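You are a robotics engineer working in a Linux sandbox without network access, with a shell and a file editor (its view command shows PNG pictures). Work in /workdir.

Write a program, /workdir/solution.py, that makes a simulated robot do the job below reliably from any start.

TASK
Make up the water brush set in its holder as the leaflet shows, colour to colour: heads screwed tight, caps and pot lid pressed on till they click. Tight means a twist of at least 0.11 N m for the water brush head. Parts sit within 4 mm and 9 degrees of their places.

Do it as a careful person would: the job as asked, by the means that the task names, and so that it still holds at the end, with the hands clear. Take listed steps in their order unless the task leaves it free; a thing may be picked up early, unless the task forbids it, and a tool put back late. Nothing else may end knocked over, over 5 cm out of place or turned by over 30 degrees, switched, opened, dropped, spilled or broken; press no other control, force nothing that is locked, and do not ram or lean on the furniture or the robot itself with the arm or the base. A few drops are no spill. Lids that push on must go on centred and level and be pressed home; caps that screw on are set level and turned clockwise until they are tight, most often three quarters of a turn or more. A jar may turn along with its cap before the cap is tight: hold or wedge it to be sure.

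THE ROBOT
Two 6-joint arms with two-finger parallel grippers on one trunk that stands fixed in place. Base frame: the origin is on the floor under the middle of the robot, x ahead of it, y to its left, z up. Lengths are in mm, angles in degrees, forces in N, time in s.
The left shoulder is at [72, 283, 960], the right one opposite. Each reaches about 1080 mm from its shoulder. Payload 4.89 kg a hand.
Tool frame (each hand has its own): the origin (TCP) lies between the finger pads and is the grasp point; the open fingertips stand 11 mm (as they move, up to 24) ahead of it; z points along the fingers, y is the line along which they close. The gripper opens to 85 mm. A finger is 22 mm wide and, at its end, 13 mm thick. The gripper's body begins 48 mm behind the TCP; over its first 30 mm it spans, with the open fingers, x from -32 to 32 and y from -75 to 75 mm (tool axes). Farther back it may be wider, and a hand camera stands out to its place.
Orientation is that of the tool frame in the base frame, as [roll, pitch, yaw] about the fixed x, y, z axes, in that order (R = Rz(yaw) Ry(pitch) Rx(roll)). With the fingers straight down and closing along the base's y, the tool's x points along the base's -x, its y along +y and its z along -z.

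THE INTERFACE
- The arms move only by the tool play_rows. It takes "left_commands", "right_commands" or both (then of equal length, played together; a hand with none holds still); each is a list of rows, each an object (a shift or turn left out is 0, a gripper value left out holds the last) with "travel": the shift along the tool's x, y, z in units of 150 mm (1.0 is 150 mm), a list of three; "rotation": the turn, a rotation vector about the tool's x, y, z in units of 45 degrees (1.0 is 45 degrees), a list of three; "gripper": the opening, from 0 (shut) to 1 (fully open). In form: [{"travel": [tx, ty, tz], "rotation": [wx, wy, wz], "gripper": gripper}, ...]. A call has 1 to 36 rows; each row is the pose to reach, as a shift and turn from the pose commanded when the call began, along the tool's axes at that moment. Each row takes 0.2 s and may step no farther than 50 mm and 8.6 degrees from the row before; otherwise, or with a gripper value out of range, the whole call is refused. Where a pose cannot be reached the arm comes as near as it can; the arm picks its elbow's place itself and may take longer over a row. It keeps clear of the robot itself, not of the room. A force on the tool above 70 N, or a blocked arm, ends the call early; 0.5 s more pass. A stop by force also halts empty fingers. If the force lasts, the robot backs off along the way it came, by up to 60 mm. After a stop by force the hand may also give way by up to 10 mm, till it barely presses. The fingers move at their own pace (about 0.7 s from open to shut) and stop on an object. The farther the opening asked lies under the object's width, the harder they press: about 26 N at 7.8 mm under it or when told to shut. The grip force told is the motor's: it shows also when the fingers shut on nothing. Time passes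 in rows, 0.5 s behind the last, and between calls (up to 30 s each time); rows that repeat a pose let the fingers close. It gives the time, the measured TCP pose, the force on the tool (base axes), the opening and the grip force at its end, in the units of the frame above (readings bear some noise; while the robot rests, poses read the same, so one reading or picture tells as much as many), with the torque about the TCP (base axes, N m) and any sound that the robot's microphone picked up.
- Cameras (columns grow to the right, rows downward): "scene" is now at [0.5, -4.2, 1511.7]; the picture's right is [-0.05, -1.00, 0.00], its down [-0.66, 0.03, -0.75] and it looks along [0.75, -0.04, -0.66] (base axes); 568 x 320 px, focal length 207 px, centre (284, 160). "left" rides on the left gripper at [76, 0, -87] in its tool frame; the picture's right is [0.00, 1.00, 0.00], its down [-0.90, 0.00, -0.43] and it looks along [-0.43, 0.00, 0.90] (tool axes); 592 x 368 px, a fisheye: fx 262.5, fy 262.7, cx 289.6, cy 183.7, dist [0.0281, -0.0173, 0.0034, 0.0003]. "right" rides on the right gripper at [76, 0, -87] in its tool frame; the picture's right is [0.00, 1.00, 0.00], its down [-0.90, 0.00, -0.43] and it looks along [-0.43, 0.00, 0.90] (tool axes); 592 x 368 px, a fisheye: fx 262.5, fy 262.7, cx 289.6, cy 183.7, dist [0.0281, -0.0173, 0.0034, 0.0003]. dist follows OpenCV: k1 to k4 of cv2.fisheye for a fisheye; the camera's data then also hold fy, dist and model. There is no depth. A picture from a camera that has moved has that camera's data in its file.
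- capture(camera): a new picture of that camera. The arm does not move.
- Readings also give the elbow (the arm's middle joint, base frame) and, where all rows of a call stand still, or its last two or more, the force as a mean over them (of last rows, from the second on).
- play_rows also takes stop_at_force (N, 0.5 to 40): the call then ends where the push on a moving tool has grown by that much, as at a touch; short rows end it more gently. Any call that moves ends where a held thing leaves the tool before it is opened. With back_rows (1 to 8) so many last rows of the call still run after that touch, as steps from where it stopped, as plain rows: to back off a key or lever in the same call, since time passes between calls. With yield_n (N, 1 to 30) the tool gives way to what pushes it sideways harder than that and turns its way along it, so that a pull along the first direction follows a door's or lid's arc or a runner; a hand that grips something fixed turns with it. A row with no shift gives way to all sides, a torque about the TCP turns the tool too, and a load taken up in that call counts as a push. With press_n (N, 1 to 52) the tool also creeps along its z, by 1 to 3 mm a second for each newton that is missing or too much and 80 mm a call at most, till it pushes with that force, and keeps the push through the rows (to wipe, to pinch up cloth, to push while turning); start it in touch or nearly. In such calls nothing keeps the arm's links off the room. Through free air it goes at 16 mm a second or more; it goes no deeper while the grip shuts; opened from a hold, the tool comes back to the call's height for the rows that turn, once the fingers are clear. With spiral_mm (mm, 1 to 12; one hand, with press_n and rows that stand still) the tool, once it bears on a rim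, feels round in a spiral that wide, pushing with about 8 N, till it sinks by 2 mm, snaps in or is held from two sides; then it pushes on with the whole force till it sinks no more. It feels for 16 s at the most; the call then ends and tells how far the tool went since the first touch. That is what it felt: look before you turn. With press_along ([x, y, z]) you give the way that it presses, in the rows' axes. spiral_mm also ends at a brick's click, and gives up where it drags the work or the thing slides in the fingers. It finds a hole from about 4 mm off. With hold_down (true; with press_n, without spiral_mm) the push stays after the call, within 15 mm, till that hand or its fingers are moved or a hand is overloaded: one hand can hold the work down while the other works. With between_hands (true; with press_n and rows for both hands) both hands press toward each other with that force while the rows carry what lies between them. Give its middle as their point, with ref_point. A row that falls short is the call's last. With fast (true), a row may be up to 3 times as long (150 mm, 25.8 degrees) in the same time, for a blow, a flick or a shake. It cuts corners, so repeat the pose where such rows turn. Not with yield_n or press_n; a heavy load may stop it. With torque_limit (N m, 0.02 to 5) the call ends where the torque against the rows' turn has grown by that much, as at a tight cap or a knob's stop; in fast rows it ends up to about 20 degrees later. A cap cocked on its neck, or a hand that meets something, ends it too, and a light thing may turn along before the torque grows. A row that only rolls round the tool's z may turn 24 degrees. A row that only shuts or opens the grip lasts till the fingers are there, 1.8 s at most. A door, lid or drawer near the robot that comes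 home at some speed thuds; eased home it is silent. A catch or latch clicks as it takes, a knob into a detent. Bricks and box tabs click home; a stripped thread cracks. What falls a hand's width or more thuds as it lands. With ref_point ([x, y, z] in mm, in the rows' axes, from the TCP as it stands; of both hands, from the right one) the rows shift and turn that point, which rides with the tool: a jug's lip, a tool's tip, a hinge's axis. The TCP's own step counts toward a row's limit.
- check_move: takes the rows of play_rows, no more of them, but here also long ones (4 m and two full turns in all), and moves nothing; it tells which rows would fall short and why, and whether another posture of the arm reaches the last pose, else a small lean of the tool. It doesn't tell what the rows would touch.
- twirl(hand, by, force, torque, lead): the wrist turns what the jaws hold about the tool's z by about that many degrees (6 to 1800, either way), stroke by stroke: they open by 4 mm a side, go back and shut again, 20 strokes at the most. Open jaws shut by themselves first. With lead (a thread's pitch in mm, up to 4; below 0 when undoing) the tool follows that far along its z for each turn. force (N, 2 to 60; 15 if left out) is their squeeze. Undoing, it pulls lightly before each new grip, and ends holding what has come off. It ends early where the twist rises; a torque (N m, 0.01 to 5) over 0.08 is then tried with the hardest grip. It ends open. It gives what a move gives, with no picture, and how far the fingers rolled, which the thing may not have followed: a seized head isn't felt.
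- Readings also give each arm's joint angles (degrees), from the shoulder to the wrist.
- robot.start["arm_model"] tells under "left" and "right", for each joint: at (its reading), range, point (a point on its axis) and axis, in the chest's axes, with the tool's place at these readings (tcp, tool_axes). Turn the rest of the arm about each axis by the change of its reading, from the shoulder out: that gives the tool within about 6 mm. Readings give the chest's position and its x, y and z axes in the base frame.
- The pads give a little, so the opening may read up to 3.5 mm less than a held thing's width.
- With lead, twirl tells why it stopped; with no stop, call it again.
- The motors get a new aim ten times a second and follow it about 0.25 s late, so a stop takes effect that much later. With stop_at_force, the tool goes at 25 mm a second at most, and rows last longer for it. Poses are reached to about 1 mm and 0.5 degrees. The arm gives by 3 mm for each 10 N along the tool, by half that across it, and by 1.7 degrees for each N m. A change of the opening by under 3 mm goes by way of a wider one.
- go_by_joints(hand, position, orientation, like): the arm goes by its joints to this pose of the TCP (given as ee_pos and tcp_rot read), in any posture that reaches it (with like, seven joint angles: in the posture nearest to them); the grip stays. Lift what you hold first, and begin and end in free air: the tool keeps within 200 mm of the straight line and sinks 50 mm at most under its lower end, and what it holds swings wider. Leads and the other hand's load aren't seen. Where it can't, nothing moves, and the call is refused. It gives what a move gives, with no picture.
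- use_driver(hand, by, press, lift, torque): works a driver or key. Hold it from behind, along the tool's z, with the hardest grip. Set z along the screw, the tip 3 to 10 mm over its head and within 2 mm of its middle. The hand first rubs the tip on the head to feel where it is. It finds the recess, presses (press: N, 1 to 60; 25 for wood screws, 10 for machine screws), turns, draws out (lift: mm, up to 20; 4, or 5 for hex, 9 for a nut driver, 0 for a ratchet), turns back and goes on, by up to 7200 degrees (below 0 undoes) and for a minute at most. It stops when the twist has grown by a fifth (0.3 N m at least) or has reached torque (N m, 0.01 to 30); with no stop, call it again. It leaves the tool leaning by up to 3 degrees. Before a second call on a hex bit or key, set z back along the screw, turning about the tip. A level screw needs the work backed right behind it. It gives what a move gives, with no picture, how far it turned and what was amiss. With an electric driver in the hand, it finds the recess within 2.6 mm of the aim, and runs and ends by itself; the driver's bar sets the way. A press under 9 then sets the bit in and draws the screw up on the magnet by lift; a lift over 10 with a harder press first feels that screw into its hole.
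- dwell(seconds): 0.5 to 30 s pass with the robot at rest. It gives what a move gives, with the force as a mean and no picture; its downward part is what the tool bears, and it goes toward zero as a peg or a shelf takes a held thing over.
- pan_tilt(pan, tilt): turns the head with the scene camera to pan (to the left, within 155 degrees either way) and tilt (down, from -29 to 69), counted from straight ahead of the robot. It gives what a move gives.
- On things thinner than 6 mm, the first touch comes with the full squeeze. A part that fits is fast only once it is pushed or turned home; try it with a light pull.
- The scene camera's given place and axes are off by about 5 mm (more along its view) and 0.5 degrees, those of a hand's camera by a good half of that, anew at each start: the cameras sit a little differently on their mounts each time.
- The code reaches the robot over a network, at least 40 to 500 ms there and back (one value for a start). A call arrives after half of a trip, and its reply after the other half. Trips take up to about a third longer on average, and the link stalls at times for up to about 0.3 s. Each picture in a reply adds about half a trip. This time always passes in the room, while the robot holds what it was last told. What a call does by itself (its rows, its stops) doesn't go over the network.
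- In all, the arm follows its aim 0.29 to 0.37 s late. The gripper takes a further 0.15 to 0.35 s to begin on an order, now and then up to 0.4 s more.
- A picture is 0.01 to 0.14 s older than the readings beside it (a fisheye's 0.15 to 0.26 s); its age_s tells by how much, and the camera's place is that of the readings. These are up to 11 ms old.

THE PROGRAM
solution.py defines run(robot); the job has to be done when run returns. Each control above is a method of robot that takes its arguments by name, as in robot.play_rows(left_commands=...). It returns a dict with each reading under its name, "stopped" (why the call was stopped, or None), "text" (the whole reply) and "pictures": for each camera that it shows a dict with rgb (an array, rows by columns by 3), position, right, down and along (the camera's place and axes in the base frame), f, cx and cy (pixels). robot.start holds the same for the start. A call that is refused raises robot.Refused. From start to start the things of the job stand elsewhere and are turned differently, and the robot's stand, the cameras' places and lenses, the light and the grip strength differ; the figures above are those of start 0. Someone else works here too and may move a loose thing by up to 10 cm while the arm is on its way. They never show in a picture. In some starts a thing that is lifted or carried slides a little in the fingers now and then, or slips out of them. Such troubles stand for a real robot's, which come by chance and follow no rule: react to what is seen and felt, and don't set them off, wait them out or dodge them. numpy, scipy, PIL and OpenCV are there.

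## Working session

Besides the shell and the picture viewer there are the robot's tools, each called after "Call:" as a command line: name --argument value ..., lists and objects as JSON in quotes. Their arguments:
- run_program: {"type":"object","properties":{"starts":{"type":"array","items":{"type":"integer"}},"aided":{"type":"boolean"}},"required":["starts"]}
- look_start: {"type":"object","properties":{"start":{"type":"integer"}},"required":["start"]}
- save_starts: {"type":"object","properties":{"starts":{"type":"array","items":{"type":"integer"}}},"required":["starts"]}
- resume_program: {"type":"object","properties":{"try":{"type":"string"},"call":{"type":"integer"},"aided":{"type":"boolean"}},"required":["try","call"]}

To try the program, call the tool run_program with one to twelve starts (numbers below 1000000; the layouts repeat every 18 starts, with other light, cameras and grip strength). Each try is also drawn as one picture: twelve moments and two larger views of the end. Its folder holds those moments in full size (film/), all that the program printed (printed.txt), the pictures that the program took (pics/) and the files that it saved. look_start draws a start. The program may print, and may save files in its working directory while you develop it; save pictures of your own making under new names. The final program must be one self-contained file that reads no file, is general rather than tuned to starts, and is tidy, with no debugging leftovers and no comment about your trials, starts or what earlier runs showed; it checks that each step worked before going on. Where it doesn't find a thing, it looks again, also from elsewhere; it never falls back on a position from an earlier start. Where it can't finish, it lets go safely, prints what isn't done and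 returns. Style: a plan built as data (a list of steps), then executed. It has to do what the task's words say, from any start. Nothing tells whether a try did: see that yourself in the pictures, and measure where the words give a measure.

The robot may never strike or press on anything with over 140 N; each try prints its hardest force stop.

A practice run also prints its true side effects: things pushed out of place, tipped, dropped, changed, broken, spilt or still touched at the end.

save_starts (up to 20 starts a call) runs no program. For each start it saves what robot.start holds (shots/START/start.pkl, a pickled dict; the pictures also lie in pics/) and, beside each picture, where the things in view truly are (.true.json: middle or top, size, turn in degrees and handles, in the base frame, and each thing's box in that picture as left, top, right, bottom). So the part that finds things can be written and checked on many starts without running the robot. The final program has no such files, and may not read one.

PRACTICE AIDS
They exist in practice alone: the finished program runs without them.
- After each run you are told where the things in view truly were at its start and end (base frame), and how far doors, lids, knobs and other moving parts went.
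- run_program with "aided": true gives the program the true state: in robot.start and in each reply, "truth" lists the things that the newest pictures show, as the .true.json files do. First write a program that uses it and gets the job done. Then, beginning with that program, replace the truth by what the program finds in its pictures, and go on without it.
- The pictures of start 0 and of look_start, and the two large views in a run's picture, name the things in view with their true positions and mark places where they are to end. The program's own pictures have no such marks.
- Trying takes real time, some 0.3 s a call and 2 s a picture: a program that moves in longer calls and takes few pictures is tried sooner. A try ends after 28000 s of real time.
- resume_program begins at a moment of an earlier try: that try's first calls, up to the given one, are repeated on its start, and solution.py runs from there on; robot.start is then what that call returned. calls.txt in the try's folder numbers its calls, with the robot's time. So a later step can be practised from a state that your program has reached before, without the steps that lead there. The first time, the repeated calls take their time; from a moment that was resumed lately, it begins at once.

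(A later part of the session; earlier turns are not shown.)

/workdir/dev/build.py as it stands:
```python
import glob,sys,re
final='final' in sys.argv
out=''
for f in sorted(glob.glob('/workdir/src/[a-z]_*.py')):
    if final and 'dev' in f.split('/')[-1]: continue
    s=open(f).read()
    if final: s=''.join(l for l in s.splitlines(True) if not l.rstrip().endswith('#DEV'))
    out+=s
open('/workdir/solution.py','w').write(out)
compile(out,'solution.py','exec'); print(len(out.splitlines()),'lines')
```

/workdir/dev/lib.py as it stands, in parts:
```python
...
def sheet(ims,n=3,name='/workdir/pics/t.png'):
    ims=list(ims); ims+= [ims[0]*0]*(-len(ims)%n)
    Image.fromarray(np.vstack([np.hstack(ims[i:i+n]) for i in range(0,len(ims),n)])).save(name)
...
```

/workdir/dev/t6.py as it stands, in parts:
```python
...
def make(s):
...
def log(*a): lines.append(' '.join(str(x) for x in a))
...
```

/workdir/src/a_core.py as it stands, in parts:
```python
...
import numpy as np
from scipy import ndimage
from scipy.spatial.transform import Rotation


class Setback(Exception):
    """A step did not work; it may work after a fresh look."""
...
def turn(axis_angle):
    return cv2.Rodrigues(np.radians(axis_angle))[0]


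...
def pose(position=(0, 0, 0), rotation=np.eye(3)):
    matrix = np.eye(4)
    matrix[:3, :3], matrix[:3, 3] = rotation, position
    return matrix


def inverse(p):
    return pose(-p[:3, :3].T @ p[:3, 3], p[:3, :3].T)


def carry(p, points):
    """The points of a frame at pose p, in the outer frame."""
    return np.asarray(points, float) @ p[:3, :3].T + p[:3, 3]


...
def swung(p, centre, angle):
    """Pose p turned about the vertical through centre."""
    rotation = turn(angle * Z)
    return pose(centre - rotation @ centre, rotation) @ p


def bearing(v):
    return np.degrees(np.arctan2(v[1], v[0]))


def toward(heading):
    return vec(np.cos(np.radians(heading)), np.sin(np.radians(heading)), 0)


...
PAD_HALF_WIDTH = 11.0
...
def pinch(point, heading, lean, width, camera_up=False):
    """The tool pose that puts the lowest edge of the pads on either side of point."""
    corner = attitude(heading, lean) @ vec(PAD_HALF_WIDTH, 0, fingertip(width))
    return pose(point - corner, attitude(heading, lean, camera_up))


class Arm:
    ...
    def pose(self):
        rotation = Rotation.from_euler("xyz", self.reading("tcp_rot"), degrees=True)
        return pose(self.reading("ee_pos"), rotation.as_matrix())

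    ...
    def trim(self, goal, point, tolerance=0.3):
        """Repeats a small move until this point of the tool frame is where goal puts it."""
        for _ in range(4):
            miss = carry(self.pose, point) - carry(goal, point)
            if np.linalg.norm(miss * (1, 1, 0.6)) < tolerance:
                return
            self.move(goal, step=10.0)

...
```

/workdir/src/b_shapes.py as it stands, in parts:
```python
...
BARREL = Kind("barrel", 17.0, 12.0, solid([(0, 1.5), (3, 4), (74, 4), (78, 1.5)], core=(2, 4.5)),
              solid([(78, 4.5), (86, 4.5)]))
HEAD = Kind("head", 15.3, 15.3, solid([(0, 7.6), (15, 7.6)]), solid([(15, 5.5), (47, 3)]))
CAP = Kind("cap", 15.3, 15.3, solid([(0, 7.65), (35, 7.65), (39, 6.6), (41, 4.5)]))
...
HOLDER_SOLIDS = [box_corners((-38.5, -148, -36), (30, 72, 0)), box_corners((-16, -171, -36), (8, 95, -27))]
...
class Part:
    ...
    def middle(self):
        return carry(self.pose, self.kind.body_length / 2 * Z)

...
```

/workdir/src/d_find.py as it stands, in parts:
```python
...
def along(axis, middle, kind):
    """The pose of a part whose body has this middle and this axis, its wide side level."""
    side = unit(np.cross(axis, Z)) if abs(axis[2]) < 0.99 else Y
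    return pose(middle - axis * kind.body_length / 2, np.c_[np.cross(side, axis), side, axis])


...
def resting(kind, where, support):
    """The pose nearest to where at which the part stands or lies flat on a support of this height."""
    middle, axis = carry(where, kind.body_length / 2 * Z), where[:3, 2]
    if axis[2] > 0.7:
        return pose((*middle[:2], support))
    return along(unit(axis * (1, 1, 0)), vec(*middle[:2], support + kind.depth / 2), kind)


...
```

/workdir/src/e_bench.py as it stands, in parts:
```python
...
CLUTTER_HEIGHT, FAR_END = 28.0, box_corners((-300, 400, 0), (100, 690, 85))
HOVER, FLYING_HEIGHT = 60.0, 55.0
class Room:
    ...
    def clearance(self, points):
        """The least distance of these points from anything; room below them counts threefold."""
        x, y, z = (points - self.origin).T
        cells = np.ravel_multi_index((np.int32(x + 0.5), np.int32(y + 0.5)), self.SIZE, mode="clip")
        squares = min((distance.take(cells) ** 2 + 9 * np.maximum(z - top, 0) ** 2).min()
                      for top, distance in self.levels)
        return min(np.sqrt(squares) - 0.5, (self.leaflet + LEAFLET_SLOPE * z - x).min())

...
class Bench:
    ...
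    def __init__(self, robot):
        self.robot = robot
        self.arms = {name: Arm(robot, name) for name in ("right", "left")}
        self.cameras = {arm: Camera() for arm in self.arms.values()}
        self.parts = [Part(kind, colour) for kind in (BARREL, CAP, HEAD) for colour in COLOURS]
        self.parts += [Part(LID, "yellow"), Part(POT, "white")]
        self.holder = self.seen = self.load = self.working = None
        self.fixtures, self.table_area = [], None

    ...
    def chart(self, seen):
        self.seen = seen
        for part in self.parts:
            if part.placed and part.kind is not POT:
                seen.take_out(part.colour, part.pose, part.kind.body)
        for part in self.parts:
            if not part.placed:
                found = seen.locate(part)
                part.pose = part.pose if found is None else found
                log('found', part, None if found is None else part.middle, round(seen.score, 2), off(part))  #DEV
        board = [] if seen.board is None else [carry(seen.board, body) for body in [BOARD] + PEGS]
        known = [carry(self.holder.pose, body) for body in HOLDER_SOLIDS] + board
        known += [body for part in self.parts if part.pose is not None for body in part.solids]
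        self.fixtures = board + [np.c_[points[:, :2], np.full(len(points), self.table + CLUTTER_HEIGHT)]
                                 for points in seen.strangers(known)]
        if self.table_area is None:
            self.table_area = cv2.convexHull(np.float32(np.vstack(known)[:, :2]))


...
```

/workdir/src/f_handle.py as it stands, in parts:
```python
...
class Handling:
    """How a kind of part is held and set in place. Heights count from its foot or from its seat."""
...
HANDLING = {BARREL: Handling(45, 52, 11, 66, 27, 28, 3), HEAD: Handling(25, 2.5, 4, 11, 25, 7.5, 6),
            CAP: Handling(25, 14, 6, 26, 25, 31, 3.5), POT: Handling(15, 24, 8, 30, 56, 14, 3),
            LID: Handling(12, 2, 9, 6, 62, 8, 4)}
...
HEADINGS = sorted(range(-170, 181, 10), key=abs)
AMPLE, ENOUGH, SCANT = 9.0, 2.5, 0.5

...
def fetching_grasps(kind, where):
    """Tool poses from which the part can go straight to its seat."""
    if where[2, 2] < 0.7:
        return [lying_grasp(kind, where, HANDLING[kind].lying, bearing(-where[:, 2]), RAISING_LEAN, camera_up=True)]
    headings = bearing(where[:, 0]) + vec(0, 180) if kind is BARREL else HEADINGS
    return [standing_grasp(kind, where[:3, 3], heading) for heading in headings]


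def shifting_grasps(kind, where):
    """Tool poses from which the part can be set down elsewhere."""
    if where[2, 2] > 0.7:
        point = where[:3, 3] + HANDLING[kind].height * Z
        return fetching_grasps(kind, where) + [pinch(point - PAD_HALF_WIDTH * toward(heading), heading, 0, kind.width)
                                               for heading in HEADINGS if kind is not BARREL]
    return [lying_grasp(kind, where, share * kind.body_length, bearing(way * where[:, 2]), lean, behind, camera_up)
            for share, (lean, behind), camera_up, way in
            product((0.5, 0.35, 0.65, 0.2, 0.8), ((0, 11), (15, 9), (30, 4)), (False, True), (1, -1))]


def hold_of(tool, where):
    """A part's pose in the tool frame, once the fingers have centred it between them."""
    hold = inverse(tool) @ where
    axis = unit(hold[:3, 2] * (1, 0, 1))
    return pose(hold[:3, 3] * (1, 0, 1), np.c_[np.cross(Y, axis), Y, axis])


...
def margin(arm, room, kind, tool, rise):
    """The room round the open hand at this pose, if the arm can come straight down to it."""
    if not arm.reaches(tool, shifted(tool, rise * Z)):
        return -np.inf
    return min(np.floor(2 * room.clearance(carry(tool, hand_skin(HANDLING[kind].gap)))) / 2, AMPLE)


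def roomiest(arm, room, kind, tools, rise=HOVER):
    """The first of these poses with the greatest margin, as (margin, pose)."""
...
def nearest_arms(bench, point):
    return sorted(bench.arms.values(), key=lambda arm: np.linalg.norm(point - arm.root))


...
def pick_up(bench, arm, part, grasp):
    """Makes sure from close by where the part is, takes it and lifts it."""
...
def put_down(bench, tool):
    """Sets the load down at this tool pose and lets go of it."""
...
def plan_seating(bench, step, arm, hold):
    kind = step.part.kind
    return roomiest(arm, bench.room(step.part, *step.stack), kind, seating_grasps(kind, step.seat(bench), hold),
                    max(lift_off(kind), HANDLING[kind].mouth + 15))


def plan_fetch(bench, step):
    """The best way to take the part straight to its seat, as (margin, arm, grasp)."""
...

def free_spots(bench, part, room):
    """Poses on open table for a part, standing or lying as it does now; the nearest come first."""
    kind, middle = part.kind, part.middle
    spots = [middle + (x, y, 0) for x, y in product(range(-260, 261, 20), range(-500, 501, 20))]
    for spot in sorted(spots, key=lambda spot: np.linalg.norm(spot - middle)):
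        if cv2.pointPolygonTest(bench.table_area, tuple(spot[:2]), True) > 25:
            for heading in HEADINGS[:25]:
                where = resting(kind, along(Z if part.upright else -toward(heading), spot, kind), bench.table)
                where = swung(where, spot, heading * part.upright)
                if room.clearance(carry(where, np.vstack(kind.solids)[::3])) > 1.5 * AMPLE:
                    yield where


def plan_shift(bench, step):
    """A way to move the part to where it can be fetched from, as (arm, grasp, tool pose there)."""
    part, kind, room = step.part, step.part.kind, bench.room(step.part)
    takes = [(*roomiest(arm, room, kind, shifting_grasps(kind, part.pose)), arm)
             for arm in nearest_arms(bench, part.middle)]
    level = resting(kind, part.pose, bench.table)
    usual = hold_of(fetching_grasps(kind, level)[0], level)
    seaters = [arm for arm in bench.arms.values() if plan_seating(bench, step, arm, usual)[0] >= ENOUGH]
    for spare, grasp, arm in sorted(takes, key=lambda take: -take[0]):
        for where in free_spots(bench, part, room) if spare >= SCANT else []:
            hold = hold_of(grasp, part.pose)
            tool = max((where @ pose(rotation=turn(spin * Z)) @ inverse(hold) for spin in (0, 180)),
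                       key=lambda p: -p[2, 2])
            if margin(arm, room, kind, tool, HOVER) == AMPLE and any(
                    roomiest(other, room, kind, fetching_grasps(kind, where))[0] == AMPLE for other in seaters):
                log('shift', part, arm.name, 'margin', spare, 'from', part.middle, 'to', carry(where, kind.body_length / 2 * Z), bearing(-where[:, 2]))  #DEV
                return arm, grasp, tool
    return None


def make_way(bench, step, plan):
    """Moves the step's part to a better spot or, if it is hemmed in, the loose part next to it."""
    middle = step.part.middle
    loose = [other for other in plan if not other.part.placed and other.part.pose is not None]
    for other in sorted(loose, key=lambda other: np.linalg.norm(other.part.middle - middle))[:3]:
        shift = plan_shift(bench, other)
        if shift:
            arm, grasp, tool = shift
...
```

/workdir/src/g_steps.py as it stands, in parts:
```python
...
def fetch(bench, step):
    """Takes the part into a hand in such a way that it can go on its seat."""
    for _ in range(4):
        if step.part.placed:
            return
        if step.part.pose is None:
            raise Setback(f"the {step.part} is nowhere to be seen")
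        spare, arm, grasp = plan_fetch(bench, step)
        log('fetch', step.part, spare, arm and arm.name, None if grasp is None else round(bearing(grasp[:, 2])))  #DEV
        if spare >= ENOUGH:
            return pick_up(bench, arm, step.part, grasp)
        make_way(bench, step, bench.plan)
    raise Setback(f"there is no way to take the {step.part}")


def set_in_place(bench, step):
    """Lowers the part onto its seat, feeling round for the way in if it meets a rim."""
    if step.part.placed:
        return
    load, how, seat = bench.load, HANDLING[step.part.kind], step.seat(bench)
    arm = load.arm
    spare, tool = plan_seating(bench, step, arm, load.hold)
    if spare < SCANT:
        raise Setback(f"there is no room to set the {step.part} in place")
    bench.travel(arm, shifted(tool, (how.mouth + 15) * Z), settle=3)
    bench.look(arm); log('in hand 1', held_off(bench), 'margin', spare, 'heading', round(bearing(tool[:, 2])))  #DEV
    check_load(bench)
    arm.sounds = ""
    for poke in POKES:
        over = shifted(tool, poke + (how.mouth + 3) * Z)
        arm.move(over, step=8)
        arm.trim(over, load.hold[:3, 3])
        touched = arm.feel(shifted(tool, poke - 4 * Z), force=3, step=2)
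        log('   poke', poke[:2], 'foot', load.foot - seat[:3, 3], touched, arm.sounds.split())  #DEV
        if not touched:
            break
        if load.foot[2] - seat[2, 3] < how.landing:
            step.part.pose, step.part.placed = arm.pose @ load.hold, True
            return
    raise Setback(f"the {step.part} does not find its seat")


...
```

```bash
    board=[carry(w['board'],x) for x in [BOARD]+PEGS]
    b.fixtures=board+[np.c_[p[:,:2],np.full(len(p),b.table+28)] for p in w['strangers']]
    known=[carry(b.holder.pose,x) for x in HOLDER_SOLIDS]+board+[x for p in b.parts for x in p.solids]
    b.table_area=cv2.convexHull(np.float32(np.vstack(known)[:,:2]))
    for a in b.arms.values(): setpose(a,a.rest)
    b.plan=make_plan(b); return b
def pick_up(b,arm,part,grasp):
    b.travel(arm,shifted(grasp,HOVER*Z),HANDLING[part.kind].gap); b.load=Load(arm,part,hold_of(grasp,part.pose),grasp); part.pose=None
def put_down(b,tool):
    b.travel(b.load.arm,shifted(tool,HOVER*Z)); b.load.part.pose=tool@b.load.hold; b.load=None
lines=[]
def log(*a): lines.append(' '.join(str(x) for x in a))
if __name__=='__main__':
  for s in [int(a) for a in sys.argv[1:]] or S:
    b=make(s); t=time.time(); print('=====',s,b.holder.pose[:3,3].round())
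    for step in b.plan:
        lines.clear(); play.rows=play.top=0
        try:
            fetch(b,step); L=b.load
            sp,tool=plan_seating(b,step,L.arm,L.hold); b.travel(L.arm,shifted(tool,(HANDLING[step.part.kind].mouth+15)*Z))
            log('| seat',sp,round(bearing(tool[:,2])))
            step.part.pose=tool@L.hold; step.part.placed=True; b.load=None; setpose(L.arm,shifted(tool,lift_off(step.part.kind)*Z))
            if step.part.kind is HEAD:
                a,st=plan_stroke(b,step); log('| stroke',a.name,st[0],st[-1])
        except Setback as e: log('SETBACK',e); b.load=None
        print(' ; '.join(lines).replace(str(step.part),'*'),'|',step.part,play.rows,round(play.top))
    print('time',round(time.time()-t))
E
time python dev/t6.py 1 9 15
```

```text
/dev/vda        252G  1.7G   80G   3% /
1455 lines
===== 1 [941. -20. 776.]
fetch * -inf None None ; shift * left margin 9.0 from [806.62  45.45 745.98] to [806.62  45.45 745.98] 20.0 ; fetch * 9.0 left 20 ; | seat 9.0 0 | green barrel 83 1000
fetch * -inf None None ; shift * left margin 9.0 from [849.63  95.88 745.98] to [849.63  95.88 745.98] -0.0 ; fetch * 9.0 left 0 ; | seat 9.0 0 | blue barrel 77 874
fetch * -inf None None ; shift * left margin 9.0 from [918.88 151.39 745.98] to [918.88 131.39 745.98] -40.0 ; fetch * 9.0 left -40 ; | seat 9.0 0 | red barrel 76 922
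fetch * 9.0 left 0 ; | seat 9.0 0 ; | stroke right 70 -20 | green head 13 878
fetch * 9.0 right 0 ; | seat 6.0 60 ; | stroke left -10 -70 | blue head 50 1000
fetch * 9.0 right 0 ; | seat 9.0 20 ; | stroke right 80 10 | red head 27 915
fetch * 9.0 right 0 ; | seat 9.0 0 | green cap 19 929
fetch * 9.0 right 0 ; | seat 9.0 0 | blue cap 22 929
fetch * 9.0 right 0 ; | seat 9.0 0 | red cap 24 929
fetch * 9.0 right 0 ; | seat 9.0 20 | white pot 19 925
fetch * 9.0 right 0 ; | seat 9.0 20 | yellow lid 15 844
time 11
===== 9 [891. -20. 776.]
fetch * -inf None None ; shift blue barrel left margin 8.5 from [728.65  77.47 745.79] to [788.65 117.47 745.79] 90.0 ; fetch * -inf None None ; shift * left margin 9.0 from [728.13  33.46 745.79] to [728.13  33.46 745.79] 10.0 ; fetch * 9.0 left 10 ; | seat 9.0 0 | green barrel 116 1000
fetch * 9.0 left 90 ; | seat 9.0 0 | blue barrel 49 874
fetch * -inf None None ; shift * left margin 9.0 from [858.9  107.42 745.79] to [838.9  107.42 745.79] -0.0 ; fetch * 9.0 left 0 ; | seat 9.0 0 | red barrel 81 922
fetch * 9.0 left 0 ; | seat 9.0 0 ; | stroke right 70 -20 | green head 23 878
fetch * 9.0 right 0 ; | seat 9.0 -20 ; | stroke left -10 -100 | blue head 51 1000
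fetch * 5.5 right 0 ; | seat 9.0 20 ; | stroke right 105 10 | red head 17 915
fetch * 9.0 right 0 ; | seat 9.0 0 | green cap 21 929
fetch * 9.0 left -56 ; | seat 9.0 0 | blue cap 72 1000
fetch * 9.0 right -2 ; | seat 9.0 0 | red cap 76 1000
fetch * 9.0 right 0 ; | seat 9.0 20 | white pot 20 920
fetch * 9.0 right 10 ; | seat 9.0 20 | yellow lid 13 843
time 18
===== 15 [891. 130. 776.]
fetch * -inf None None ; shift blue barrel left margin 9.0 from [787.15 236.75 746.02] to [787.15 236.75 746.02] -20.0 ; fetch * -inf None None ; shift * left margin 9.0 from [756.14 191.32 746.02] to [756.14 191.32 746.02] 10.0 ; fetch * 9.0 left 10 ; | seat 9.0 0 | green barrel 123 1000
fetch * 9.0 left -20 ; | seat 9.0 0 | blue barrel 55 874
fetch * -inf None None ; shift * left margin 9.0 from [855.53 322.17 746.02] to [855.53 302.17 746.02] 40.0 ; fetch * 9.0 left 40 ; | seat 9.0 0 | red barrel 74 922
fetch * 9.0 left -90 ; | seat 9.0 0 ; | stroke left 30 -65 | green head 42 878
fetch * 9.0 left 0 ; | seat 9.0 -20 ; | stroke left -15 -105 | blue head 22 915
fetch * 9.0 right 20 ; | seat 9.0 20 ; | stroke right 75 10 | red head 39 1000
fetch * 9.0 right 0 ; | seat 9.0 20 | green cap 23 929
fetch * 9.0 left 0 ; | seat 9.0 0 | blue cap 43 1000
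fetch * -0.5 left 0 ; shift white pot right margin 9.0 from [724.57 -44.68 761.02] to [724.57 -24.68 761.02] -180.0 ; fetch * -0.5 left 0 ; shift white pot right margin 9.0 from [724.57 -24.68 761.02] to [724.57 -24.68 761.02] -180.0 ; fetch * -0.5 left 0 ; shift white pot right margin 9.0 from [724.57 -24.68 761.02] to [724.57 -24.68 761.02] -180.0 ; fetch * -0.5 left 0 ; shift white pot right margin 9.0 from [724.57 -24.68 761.02] to [724.57 -24.68 761.02] -180.0 ; SETBACK there is no way to take the * | red cap 49 1000
fetch * 9.0 right 0 ; | seat 9.0 20 | white pot 13 851
fetch * 9.0 right 0 ; | seat 9.0 20 | yellow lid 16 844
time 27
real	0m57.350s
user	0m50.739s
sys	0m6.037s
```

```bash
cd /workdir && wc -l src/*; cat > dev/t7.py <<'E'
__name__='x'
exec(open('dev/t6.py').read())
ims=[]
for s in S:
    b=make(s); H=b.holder.pose[:3,3]; im=np.full((400,800,3),230,np.uint8)
    px=lambda P: np.int32(np.c_[450-(P[:,1]-H[1]),110-(P[:,0]-H[0])])
    for body in [carry(b.holder.pose,x) for x in HOLDER_SOLIDS+[FAR_END]]+b.fixtures: cv2.polylines(im,[cv2.convexHull(px(body))],True,(90,60,20))
    for p in b.parts:
        for x in p.solids: cv2.fillConvexPoly(im,cv2.convexHull(px(x)),dict(blue=(0,0,255),red=(255,0,0),green=(0,160,0),yellow=(220,200,0),white=(130,130,130))[p.colour])
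        if p.kind in(HEAD,CAP): cv2.putText(im,p.kind.name[0],tuple(map(int,px(p.middle[None])[0]+(8,-6))),0,.45,(0,0,0))
    cv2.putText(im,f"{s} {H.round()}",(5,15),0,.5,(0,0,0)); ims.append(cv2.resize(im,None,fx=.8,fy=.8,interpolation=cv2.INTER_AREA))
sheet(ims,3)
E
python dev/t7.py
```

```text
  249 src/a_core.py
   92 src/b_shapes.py
  191 src/c_vision.py
  235 src/d_find.py
  188 src/e_bench.py
  201 src/f_handle.py
  242 src/g_steps.py
   57 src/h_dev.py
 1455 total
```

View /workdir/pics/t.png

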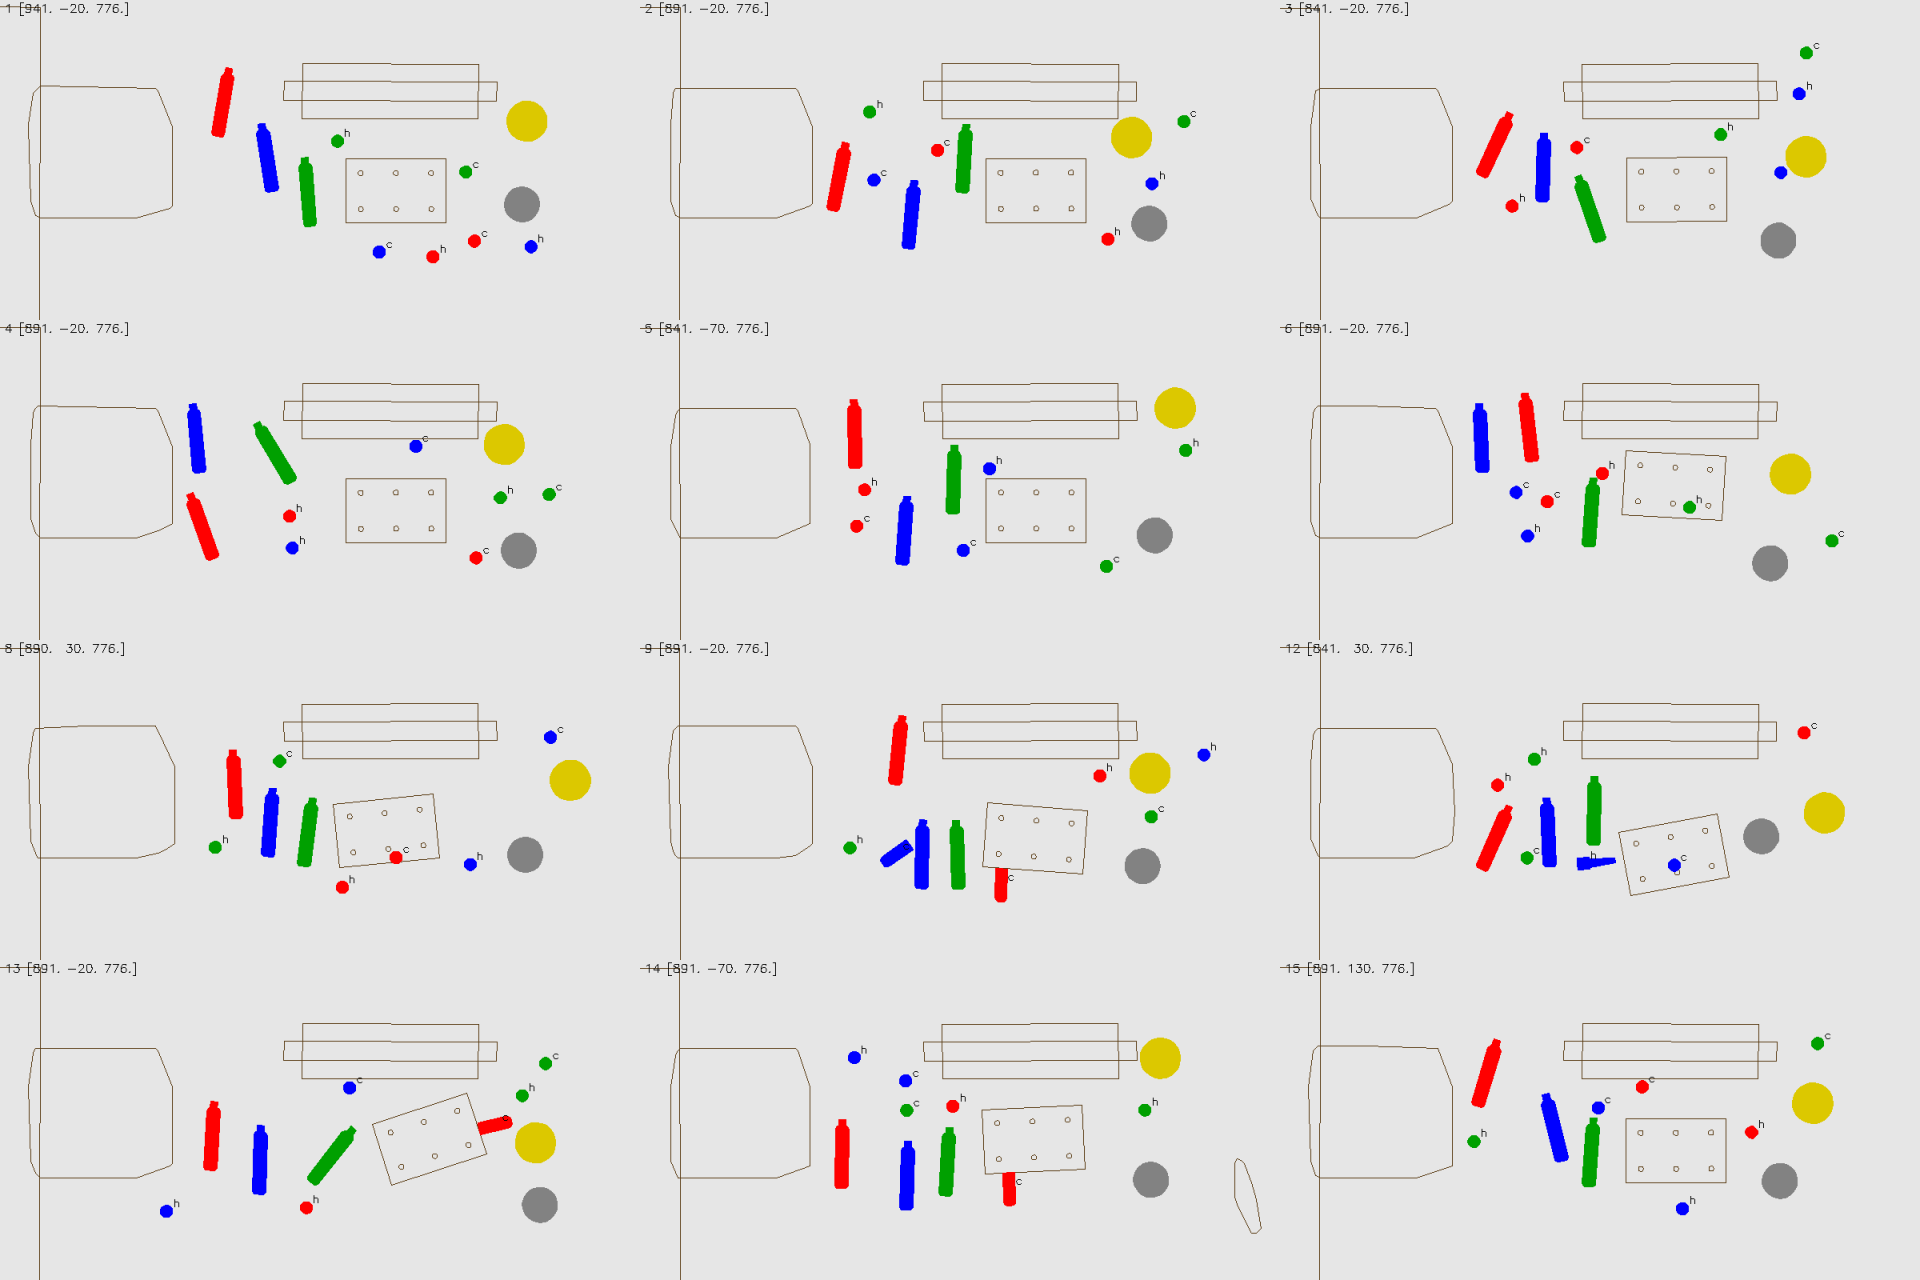

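```bash
cd /workdir && python - <<'E'
p='src/f_handle.py'; s=open(p).read()
s=s.replace("CAP: Handling(25, 14, 6, 26, 25, 31, 3.5)","CAP: Handling(25, 11, 14, 26, 25, 31, 3.5)")
s=s.replace("AMPLE, ENOUGH, SCANT = 9.0, 2.5, 0.5","AMPLE, ENOUGH, SCANT = 9.0, 2.5, -1.5")
s=s.replace('''        point = where[:3, 3] + HANDLING[kind].height * Z
        return fetching_grasps(kind, where) + [pinch(point - PAD_HALF_WIDTH * toward(heading), heading, 0, kind.width)
                                               for heading in HEADINGS if kind is not BARREL]
''','''        point = where[:3, 3] + HANDLING[kind].height * Z
        return fetching_grasps(kind, where) + [
            pinch(point - behind * toward(heading), heading, lean, kind.width)
            for (lean, behind), heading in product(((0, 11), (0, 17), (15, 15.5)), HEADINGS) if kind is not BARREL]
''')
a=s.index("def free_spots(")
s=s[:a]+'''def free_spots(bench, part, room):
    """Poses on open table for a part, standing or lying as it does now; the nearest come first."""
    kind, (low, high) = part.kind, bench.table_area
    spots = [carry(bench.holder.pose, (x, y, 0))
             for x, y in product(*(np.arange(a + 25, b - 25, 15) for a, b in zip(low[:2], high[:2])))]
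    for spot in sorted(spots, key=lambda spot: np.linalg.norm(spot - part.middle)):
        for heading in range(-120, 121, 15):
            where = resting(kind, along(Z if part.upright else -toward(heading), spot, kind), bench.table)
            where = swung(where, spot, heading * part.upright)
            if room.clearance(carry(where, np.vstack(kind.solids)[::3])) > AMPLE:
                yield where


def plan_shift(bench, step, least):
    """A way to move the part to where it can be fetched from, as (arm, grasp, tool pose there)."""
    part, kind, room = step.part, step.part.kind, bench.room(step.part)
    takes = [(*roomiest(arm, room, kind, shifting_grasps(kind, part.pose)), arm)
             for arm in nearest_arms(bench, part.middle)]
    takes = sorted((take for take in takes if take[0] >= least), key=lambda take: -take[0])
    level = resting(kind, part.pose, bench.table)
    usual = hold_of(fetching_grasps(kind, level)[0], level)
    seaters = [arm for arm in bench.arms.values() if plan_seating(bench, step, arm, usual)[0] >= ENOUGH]
    spots = list(free_spots(bench, part, room)) if takes else []
    for wanted, (spare, grasp, arm), where in product((AMPLE, 2 * ENOUGH), takes, spots):
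        hold = hold_of(grasp, part.pose)
        tool = min((where @ pose(rotation=turn(spin * Z)) @ inverse(hold) for spin in (0, 180)),
                   key=lambda p: round(p[2, 2], 1))
        if margin(arm, room, kind, tool, HOVER) >= wanted and any(
                roomiest(other, room, kind, fetching_grasps(kind, where))[0] >= wanted for other in seaters):
            log('shift', part, arm.name, 'margin', spare, wanted, 'from', part.middle, 'to', carry(where, kind.body_length / 2 * Z), round(bearing(-where[:, 2])))  #DEV
            return arm, grasp, tool
    return None


def make_way(bench, step, least):
    """Moves the part to a better spot or, if it is hemmed in, a loose part next to it. Tells whether it did."""
    def distance(other):
        return cdist(np.vstack(step.part.solids), np.vstack(other.part.solids)).min()

    loose = [other for other in bench.plan if not other.part.placed and other.part.pose is not None]
    for other in sorted((other for other in loose if distance(other) < 35), key=distance):
        shift = plan_shift(bench, other, least)
        if shift:
            arm, grasp, tool = shift
            pick_up(bench, arm, other.part, grasp)
            put_down(bench, tool)
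            return True
    return False
'''
open(p,'w').write(s)
p='src/a_core.py'; s=open(p).read()
s=s.replace("from scipy import ndimage\n","from scipy import ndimage\nfrom scipy.spatial.distance import cdist\n")
open(p,'w').write(s)
p='src/e_bench.py'; s=open(p).read()
s=s.replace('''            self.table_area = cv2.convexHull(np.float32(np.vstack(known)[:, :2]))
''','''            covered = carry(inverse(self.holder.pose), np.vstack(known))
            self.table_area = covered.min(0), covered.max(0)
''')
s=s.replace("self.fixtures, self.table_area = [], None","self.fixtures, self.plan, self.table_area = [], [], None")
open(p,'w').write(s)
p='src/g_steps.py'; s=open(p).read()
a=s.index("    for _ in range(4):\n        if step.part.placed"); b=s.index("def set_in_place")
s=s[:a]+'''    if step.part.placed:
        return
    if step.part.pose is None:
        raise Setback(f"the {step.part} is nowhere to be seen")
    least = ENOUGH
    for _ in range(6):
        spare, arm, grasp = plan_fetch(bench, step)
        log('fetch', step.part, spare, arm and arm.name, None if grasp is None else round(bearing(grasp[:, 2])))  #DEV
        if spare >= least:
            return pick_up(bench, arm, step.part, grasp)
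        if not make_way(bench, step, least):
            least = max(least - 2, SCANT)
    raise Setback(f"there is no way to take the {step.part}")


'''+s[b:]
open(p,'w').write(s)
p='dev/t6.py'; s=open(p).read()
s=s.replace("b.table_area=cv2.convexHull(np.float32(np.vstack(known)[:,:2]))","c=carry(inverse(b.holder.pose),np.vstack(known)); b.table_area=c.min(0),c.max(0)")
open(p,'w').write(s)
E
(python dev/t6.py 1 2 3 4 5 6 > /tmp/a.txt 2>&1 & python dev/t6.py 8 9 12 13 14 15 > /tmp/b.txt 2>&1; wait); cat /tmp/a.txt /tmp/b.txt | grep -v -E '^fetch \* 9.0 [a-z]+ -?[0-9]+ ; \| seat 9.0 -?[0-9]+ \|' | sed 's/fetch \* -inf None None/x/g' | cut -c1-330
```

```text
===== 1 [941. -20. 776.]
x ; shift * left margin 9.0 9.0 from [806.62  45.45 745.98] to [807.32  41.19 745.98] 15 ; fetch * 9.0 left 15 ; | seat 9.0 0 | green barrel 84 1000
x ; shift * left margin 9.0 9.0 from [849.63  95.88 745.98] to [852.44 101.1  745.98] -105 ; fetch * 9.0 left -105 ; | seat 9.0 0 | blue barrel 56 874
x ; shift * left margin 9.0 9.0 from [918.88 151.39 745.98] to [912.5  130.98 745.98] -75 ; fetch * 9.0 left -75 ; | seat 9.0 0 | red barrel 69 910
fetch * 9.0 left 0 ; | seat 9.0 0 ; | stroke right 70 -20 | green head 13 878
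fetch * 9.0 right 0 ; | seat 6.0 60 ; | stroke left -10 -70 | blue head 50 1000
fetch * 9.0 right 0 ; | seat 9.0 20 ; | stroke right 80 10 | red head 27 915
time 27
===== 2 [891. -20. 776.]
x ; shift * left margin 2.5 9.0 from [798.29  25.21 746.11] to [743.8   37.74 746.11] 0 ; fetch * 9.0 left 0 ; | seat 9.0 0 | green barrel 85 1000
x ; shift * left margin 9.0 9.0 from [728.19  91.25 746.11] to [728.8   97.74 746.11] -75 ; fetch * 9.0 left -75 ; | seat 9.0 0 | blue barrel 63 874
x ; shift * left margin 8.5 9.0 from [775.81 181.65 746.11] to [758.8  157.74 746.11] 15 ; fetch * 9.0 left 15 ; | seat 9.0 0 | red barrel 82 922
fetch * 9.0 left 0 ; | seat 9.0 0 ; | stroke right 70 -20 | green head 20 878
fetch * 9.0 right 160 ; | seat 9.0 -20 ; | stroke left -10 -100 | blue head 84 1000
fetch * 9.0 right -40 ; | seat 9.0 20 ; | stroke right 105 10 | red head 25 915
time 34
===== 3 [841. -20. 776.]
fetch * -36.0 left -161 ; shift * left margin 9.0 9.0 from [685.75  42.25 745.69] to [682.51  42.13 745.7 ] 0 ; fetch * 9.0 left 0 ; | seat 9.0 0 | green barrel 82 1000
x ; shift * left margin 9.0 9.0 from [737.43 100.95 745.69] to [727.46  87.19 745.7 ] 15 ; fetch * 9.0 left 15 ; | seat 9.0 0 | blue barrel 72 874
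x ; shift * left margin 9.0 9.0 from [766.04 161.97 745.7 ] to [772.39 147.24 745.7 ] -90 ; fetch * 9.0 left -90 ; | seat 9.0 0 | red barrel 66 874
fetch * 3.5 right 0 ; | seat 9.0 0 ; | stroke right 65 -25 | green head 40 1000
fetch * 7.0 right 50 ; | seat 9.0 -20 ; | stroke left -15 -105 | blue head 36 925
fetch * 9.0 left 0 ; | seat 9.0 20 ; | stroke right 105 15 | red head 48 1000
time 39
===== 4 [891. -20. 776.]
x ; shift * left margin 9.0 9.0 from [831.19  85.33 745.92] to [835.71  90.86 745.92] -105 ; fetch * 9.0 left -105 ; | seat 9.0 0 | green barrel 57 1000
x ; shift * left margin 7.0 9.0 from [848.58 184.37 745.92] to [850.78 165.84 745.92] 15 ; fetch * 9.0 left 15 ; | seat 9.0 0 | blue barrel 73 874
x ; shift * left margin 9.0 9.0 from [738.8  176.57 745.92] to [745.78 165.94 745.92] -30 ; fetch * 9.0 left -30 ; | seat 9.0 0 | red barrel 70 874
fetch * 9.0 right 0 ; | seat 9.0 0 ; | stroke right 70 -20 | green head 42 1000
fetch * 9.0 left 0 ; | seat 9.0 -20 ; | stroke left -10 -100 | blue head 42 1000
fetch * 9.0 left 0 ; | seat 9.0 20 ; | stroke right 105 10 | red head 22 915
fetch * 2.5 right 0 ; | seat 9.0 0 | blue cap 19 933
time 29
===== 5 [841. -70. 776.]
x ; shift * right margin 9.0 9.0 from [746.74 -11.87 746.19] to [ 750.   -229.34  746.19] -45 ; fetch * 9.0 right -45 ; | seat 9.0 0 | green barrel 78 1000
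x ; shift * left margin 9.0 9.0 from [683.34  49.55 746.19] to [674.63  55.56 746.19] -45 ; fetch * 9.0 left -45 ; | seat 9.0 0 | blue barrel 87 1000
x ; shift * left margin 9.0 9.0 from [804.44 111.84 746.19] to [809.59  85.74 746.19] -75 ; fetch * 9.0 left -75 ; | seat 9.0 0 | red barrel 66 910
fetch * 9.0 right 0 ; | seat 9.0 0 ; | stroke right 60 -30 | green head 44 1000
fetch * 7.0 right 10 ; | seat 9.0 -20 ; | stroke left -15 -105 | blue head 15 915
fetch * 9.0 left 0 ; | seat 9.0 20 ; | stroke right 105 15 | red head 48 1000
fetch * 8.5 right 30 ; | seat 9.0 20 | yellow lid 14 844
time 37
===== 6 [891. -20. 776.]
x ; shift * left margin 9.0 9.0 from [755.96  41.42 745.59] to [744.46  42.49 745.59] 15 ; fetch * 9.0 left 15 ; | seat 9.0 0 | green barrel 83 1000
x ; shift * left margin 9.0 9.0 from [849.21 178.78 745.59] to [729.48 162.49 745.59] -45 ; fetch * 9.0 left -45 ; | seat 9.0 0 | blue barrel 67 874
x ; shift * left margin 9.0 9.0 from [862.27 119.09 745.59] to [849.47 117.47 745.59] -90 ; fetch * 9.0 left -90 ; | seat 9.0 0 | red barrel 59 874
fetch * 7.5 right 60 ; | seat 9.0 0 ; | stroke right 75 -20 | green head 48 1000
fetch * 9.0 left 0 ; | seat 9.0 -20 ; | stroke left -10 -100 | blue head 41 1000
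fetch * 9.0 left 60 ; | seat 9.0 20 ; | stroke right 105 10 | red head 34 915
time 31
===== 8 [890.  30. 776.]
x ; shift * left margin 9.0 9.0 from [756.25  95.39 745.83] to [708.63  96.81 745.83] 0 ; fetch * 9.0 left 0 ; | seat 9.0 0 | green barrel 84 1000
x ; shift * left margin 9.0 9.0 from [768.21 142.37 745.83] to [768.6  141.85 745.83] 15 ; fetch * 9.0 left 15 ; | seat 9.0 0 | blue barrel 76 874
x ; shift * left margin 9.0 9.0 from [816.16 186.73 745.83] to [813.58 186.87 745.83] -105 ; fetch * 9.0 left -105 ; | seat 9.0 0 | red barrel 56 874
fetch * 9.0 left 0 ; | seat 9.0 0 ; | stroke left 20 -70 | green head 23 878
fetch * 9.0 right 0 ; | seat 8.0 -10 ; | stroke left -10 -105 | blue head 48 1000
fetch * 9.0 left 0 ; | seat 9.0 20 ; | stroke right 95 10 | red head 44 1000
time 29
===== 9 [891. -20. 776.]
x ; shift * left margin 9.0 9.0 from [728.13  33.46 745.79] to [803.26  57.78 745.79] 75 ; fetch * 9.0 left 75 ; | seat 9.0 0 | green barrel 78 1000
x ; shift * left margin 8.5 9.0 from [728.65  77.47 745.79] to [743.26  57.74 745.79] 0 ; fetch * 9.0 left 0 ; | seat 9.0 0 | blue barrel 75 874
x ; shift * left margin 9.0 9.0 from [858.9  107.42 745.79] to [863.22 117.81 745.79] -45 ; fetch * 9.0 left -45 ; | seat 9.0 0 | red barrel 72 910
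fetch * 9.0 left 0 ; | seat 9.0 0 ; | stroke right 70 -20 | green head 23 878
fetch * 9.0 right 0 ; | seat 9.0 -20 ; | stroke left -10 -100 | blue head 51 1000
fetch * 5.5 right 0 ; | seat 9.0 20 ; | stroke right 105 10 | red head 17 915
time 34
===== 12 [841.  30. 776.]
x ; shift * left margin 9.0 9.0 from [733.23  87.57 746.05] to [746.38  99.21 746.06] 15 ; fetch * 9.0 left 15 ; | seat 9.0 0 | green barrel 77 1000
x ; shift * left margin 9.0 9.0 from [706.12 144.33 746.06] to [716.39 144.21 746.06] 105 ; fetch * 9.0 left 105 ; | seat 9.0 0 | blue barrel 58 874
fetch * -46.0 left 156 ; shift * left margin 9.0 9.0 from [699.69 212.45 746.06] to [731.39 174.21 746.06] 90 ; fetch * 9.0 left 90 ; | seat 9.0 0 | red barrel 110 910
fetch * 9.0 left -10 ; | seat 9.0 0 ; | stroke left 25 -65 | green head 18 878
fetch * -0.5 left 95 ; shift * left margin 9.0 9.0 from [671.39 100.51 747.71] to [671.38  99.22 747.71] 0 ; fetch * 9.0 left 0 ; | seat 9.0 0 ; | stroke left -15 -105 | blue head 71 915
fetch * 9.0 left 0 ; | seat 9.0 20 ; | stroke right 105 15 | red head 26 925
time 40
===== 13 [891. -20. 776.]
x ; shift * left margin 9.0 9.0 from [753.18  16.97 745.76] to [757.5   13.07 745.76] -120 ; fetch * 9.0 left -120 ; | seat 9.0 0 | green barrel 64 1000
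x ; shift * left margin 9.0 9.0 from [746.61 105.22 745.76] to [742.52 103.08 745.76] -120 ; fetch * 9.0 left -120 ; | seat 9.0 0 | blue barrel 55 874
x ; shift * left margin 9.0 9.0 from [776.48 165.14 745.76] to [772.54 163.07 745.76] 30 ; fetch * 9.0 left 30 ; | seat 9.0 0 | red barrel 76 922
fetch * 9.0 right 0 ; | seat 9.0 0 ; | stroke right 70 -20 | green head 44 1000
fetch * 9.0 left 0 ; | seat 9.0 -20 ; | stroke left -10 -100 | blue head 43 1000
fetch * 9.0 left 0 ; | seat 9.0 20 ; | stroke right 105 10 | red head 22 915
fetch * 5.5 right 0 ; | seat 9.0 0 | blue cap 15 926
fetch * 4.5 right 103 ; | seat 9.0 0 | red cap 48 925
time 32
===== 14 [891. -70. 776.]
x ; shift * right margin 9.0 9.0 from [744.52  -4.03 745.81] to [743.34  -0.65 745.81] 0 ; fetch * 9.0 right 0 ; | seat 9.0 0 | green barrel 81 1000
x ; shift * left margin 9.0 9.0 from [727.45  46.47 745.81] to [728.29  44.34 745.81] -120 ; fetch * 9.0 left -120 ; | seat 9.0 0 | blue barrel 75 1000
x ; shift * left margin 9.0 9.0 from [754.27 127.9  745.81] to [758.23 104.37 745.81] -30 ; fetch * 9.0 left -30 ; | seat 9.0 0 | red barrel 71 874
fetch * 9.0 right 0 ; | seat 9.0 0 ; | stroke right 70 -25 | green head 42 1000
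fetch * 9.0 left 0 ; | seat 9.0 -20 ; | stroke left -10 -90 | blue head 40 1000
fetch * 9.0 right 0 ; | seat 9.0 20 ; | stroke right 105 15 | red head 47 1000
time 31
===== 15 [891. 130. 776.]
x ; shift * left margin 8.5 9.0 from [756.14 191.32 746.02] to [722.25 198.96 746.02] -60 ; fetch * 9.0 left -60 ; | seat 9.0 0 | green barrel 79 1000
x ; shift * left margin 9.0 9.0 from [787.15 236.75 746.02] to [782.27 243.93 746.02] 15 ; fetch * 9.0 left 15 ; | seat 9.0 0 | blue barrel 75 874
x ; shift * left margin 9.0 9.0 from [855.53 322.17 746.02] to [857.3  318.9  746.02] 45 ; fetch * 9.0 left 45 ; | seat 9.0 0 | red barrel 73 922
fetch * 9.0 left -90 ; | seat 9.0 0 ; | stroke left 30 -65 | green head 42 878
fetch * 9.0 left 0 ; | seat 9.0 -20 ; | stroke left -15 -105 | blue head 22 915
fetch * 9.0 right 20 ; | seat 9.0 20 ; | stroke right 75 10 | red head 39 1000
fetch * 4.5 left 0 ; | seat 9.0 0 | red cap 14 926
time 30
```

```bash
cd /workdir && python dev/build.py
```

```text
1463 lines
```

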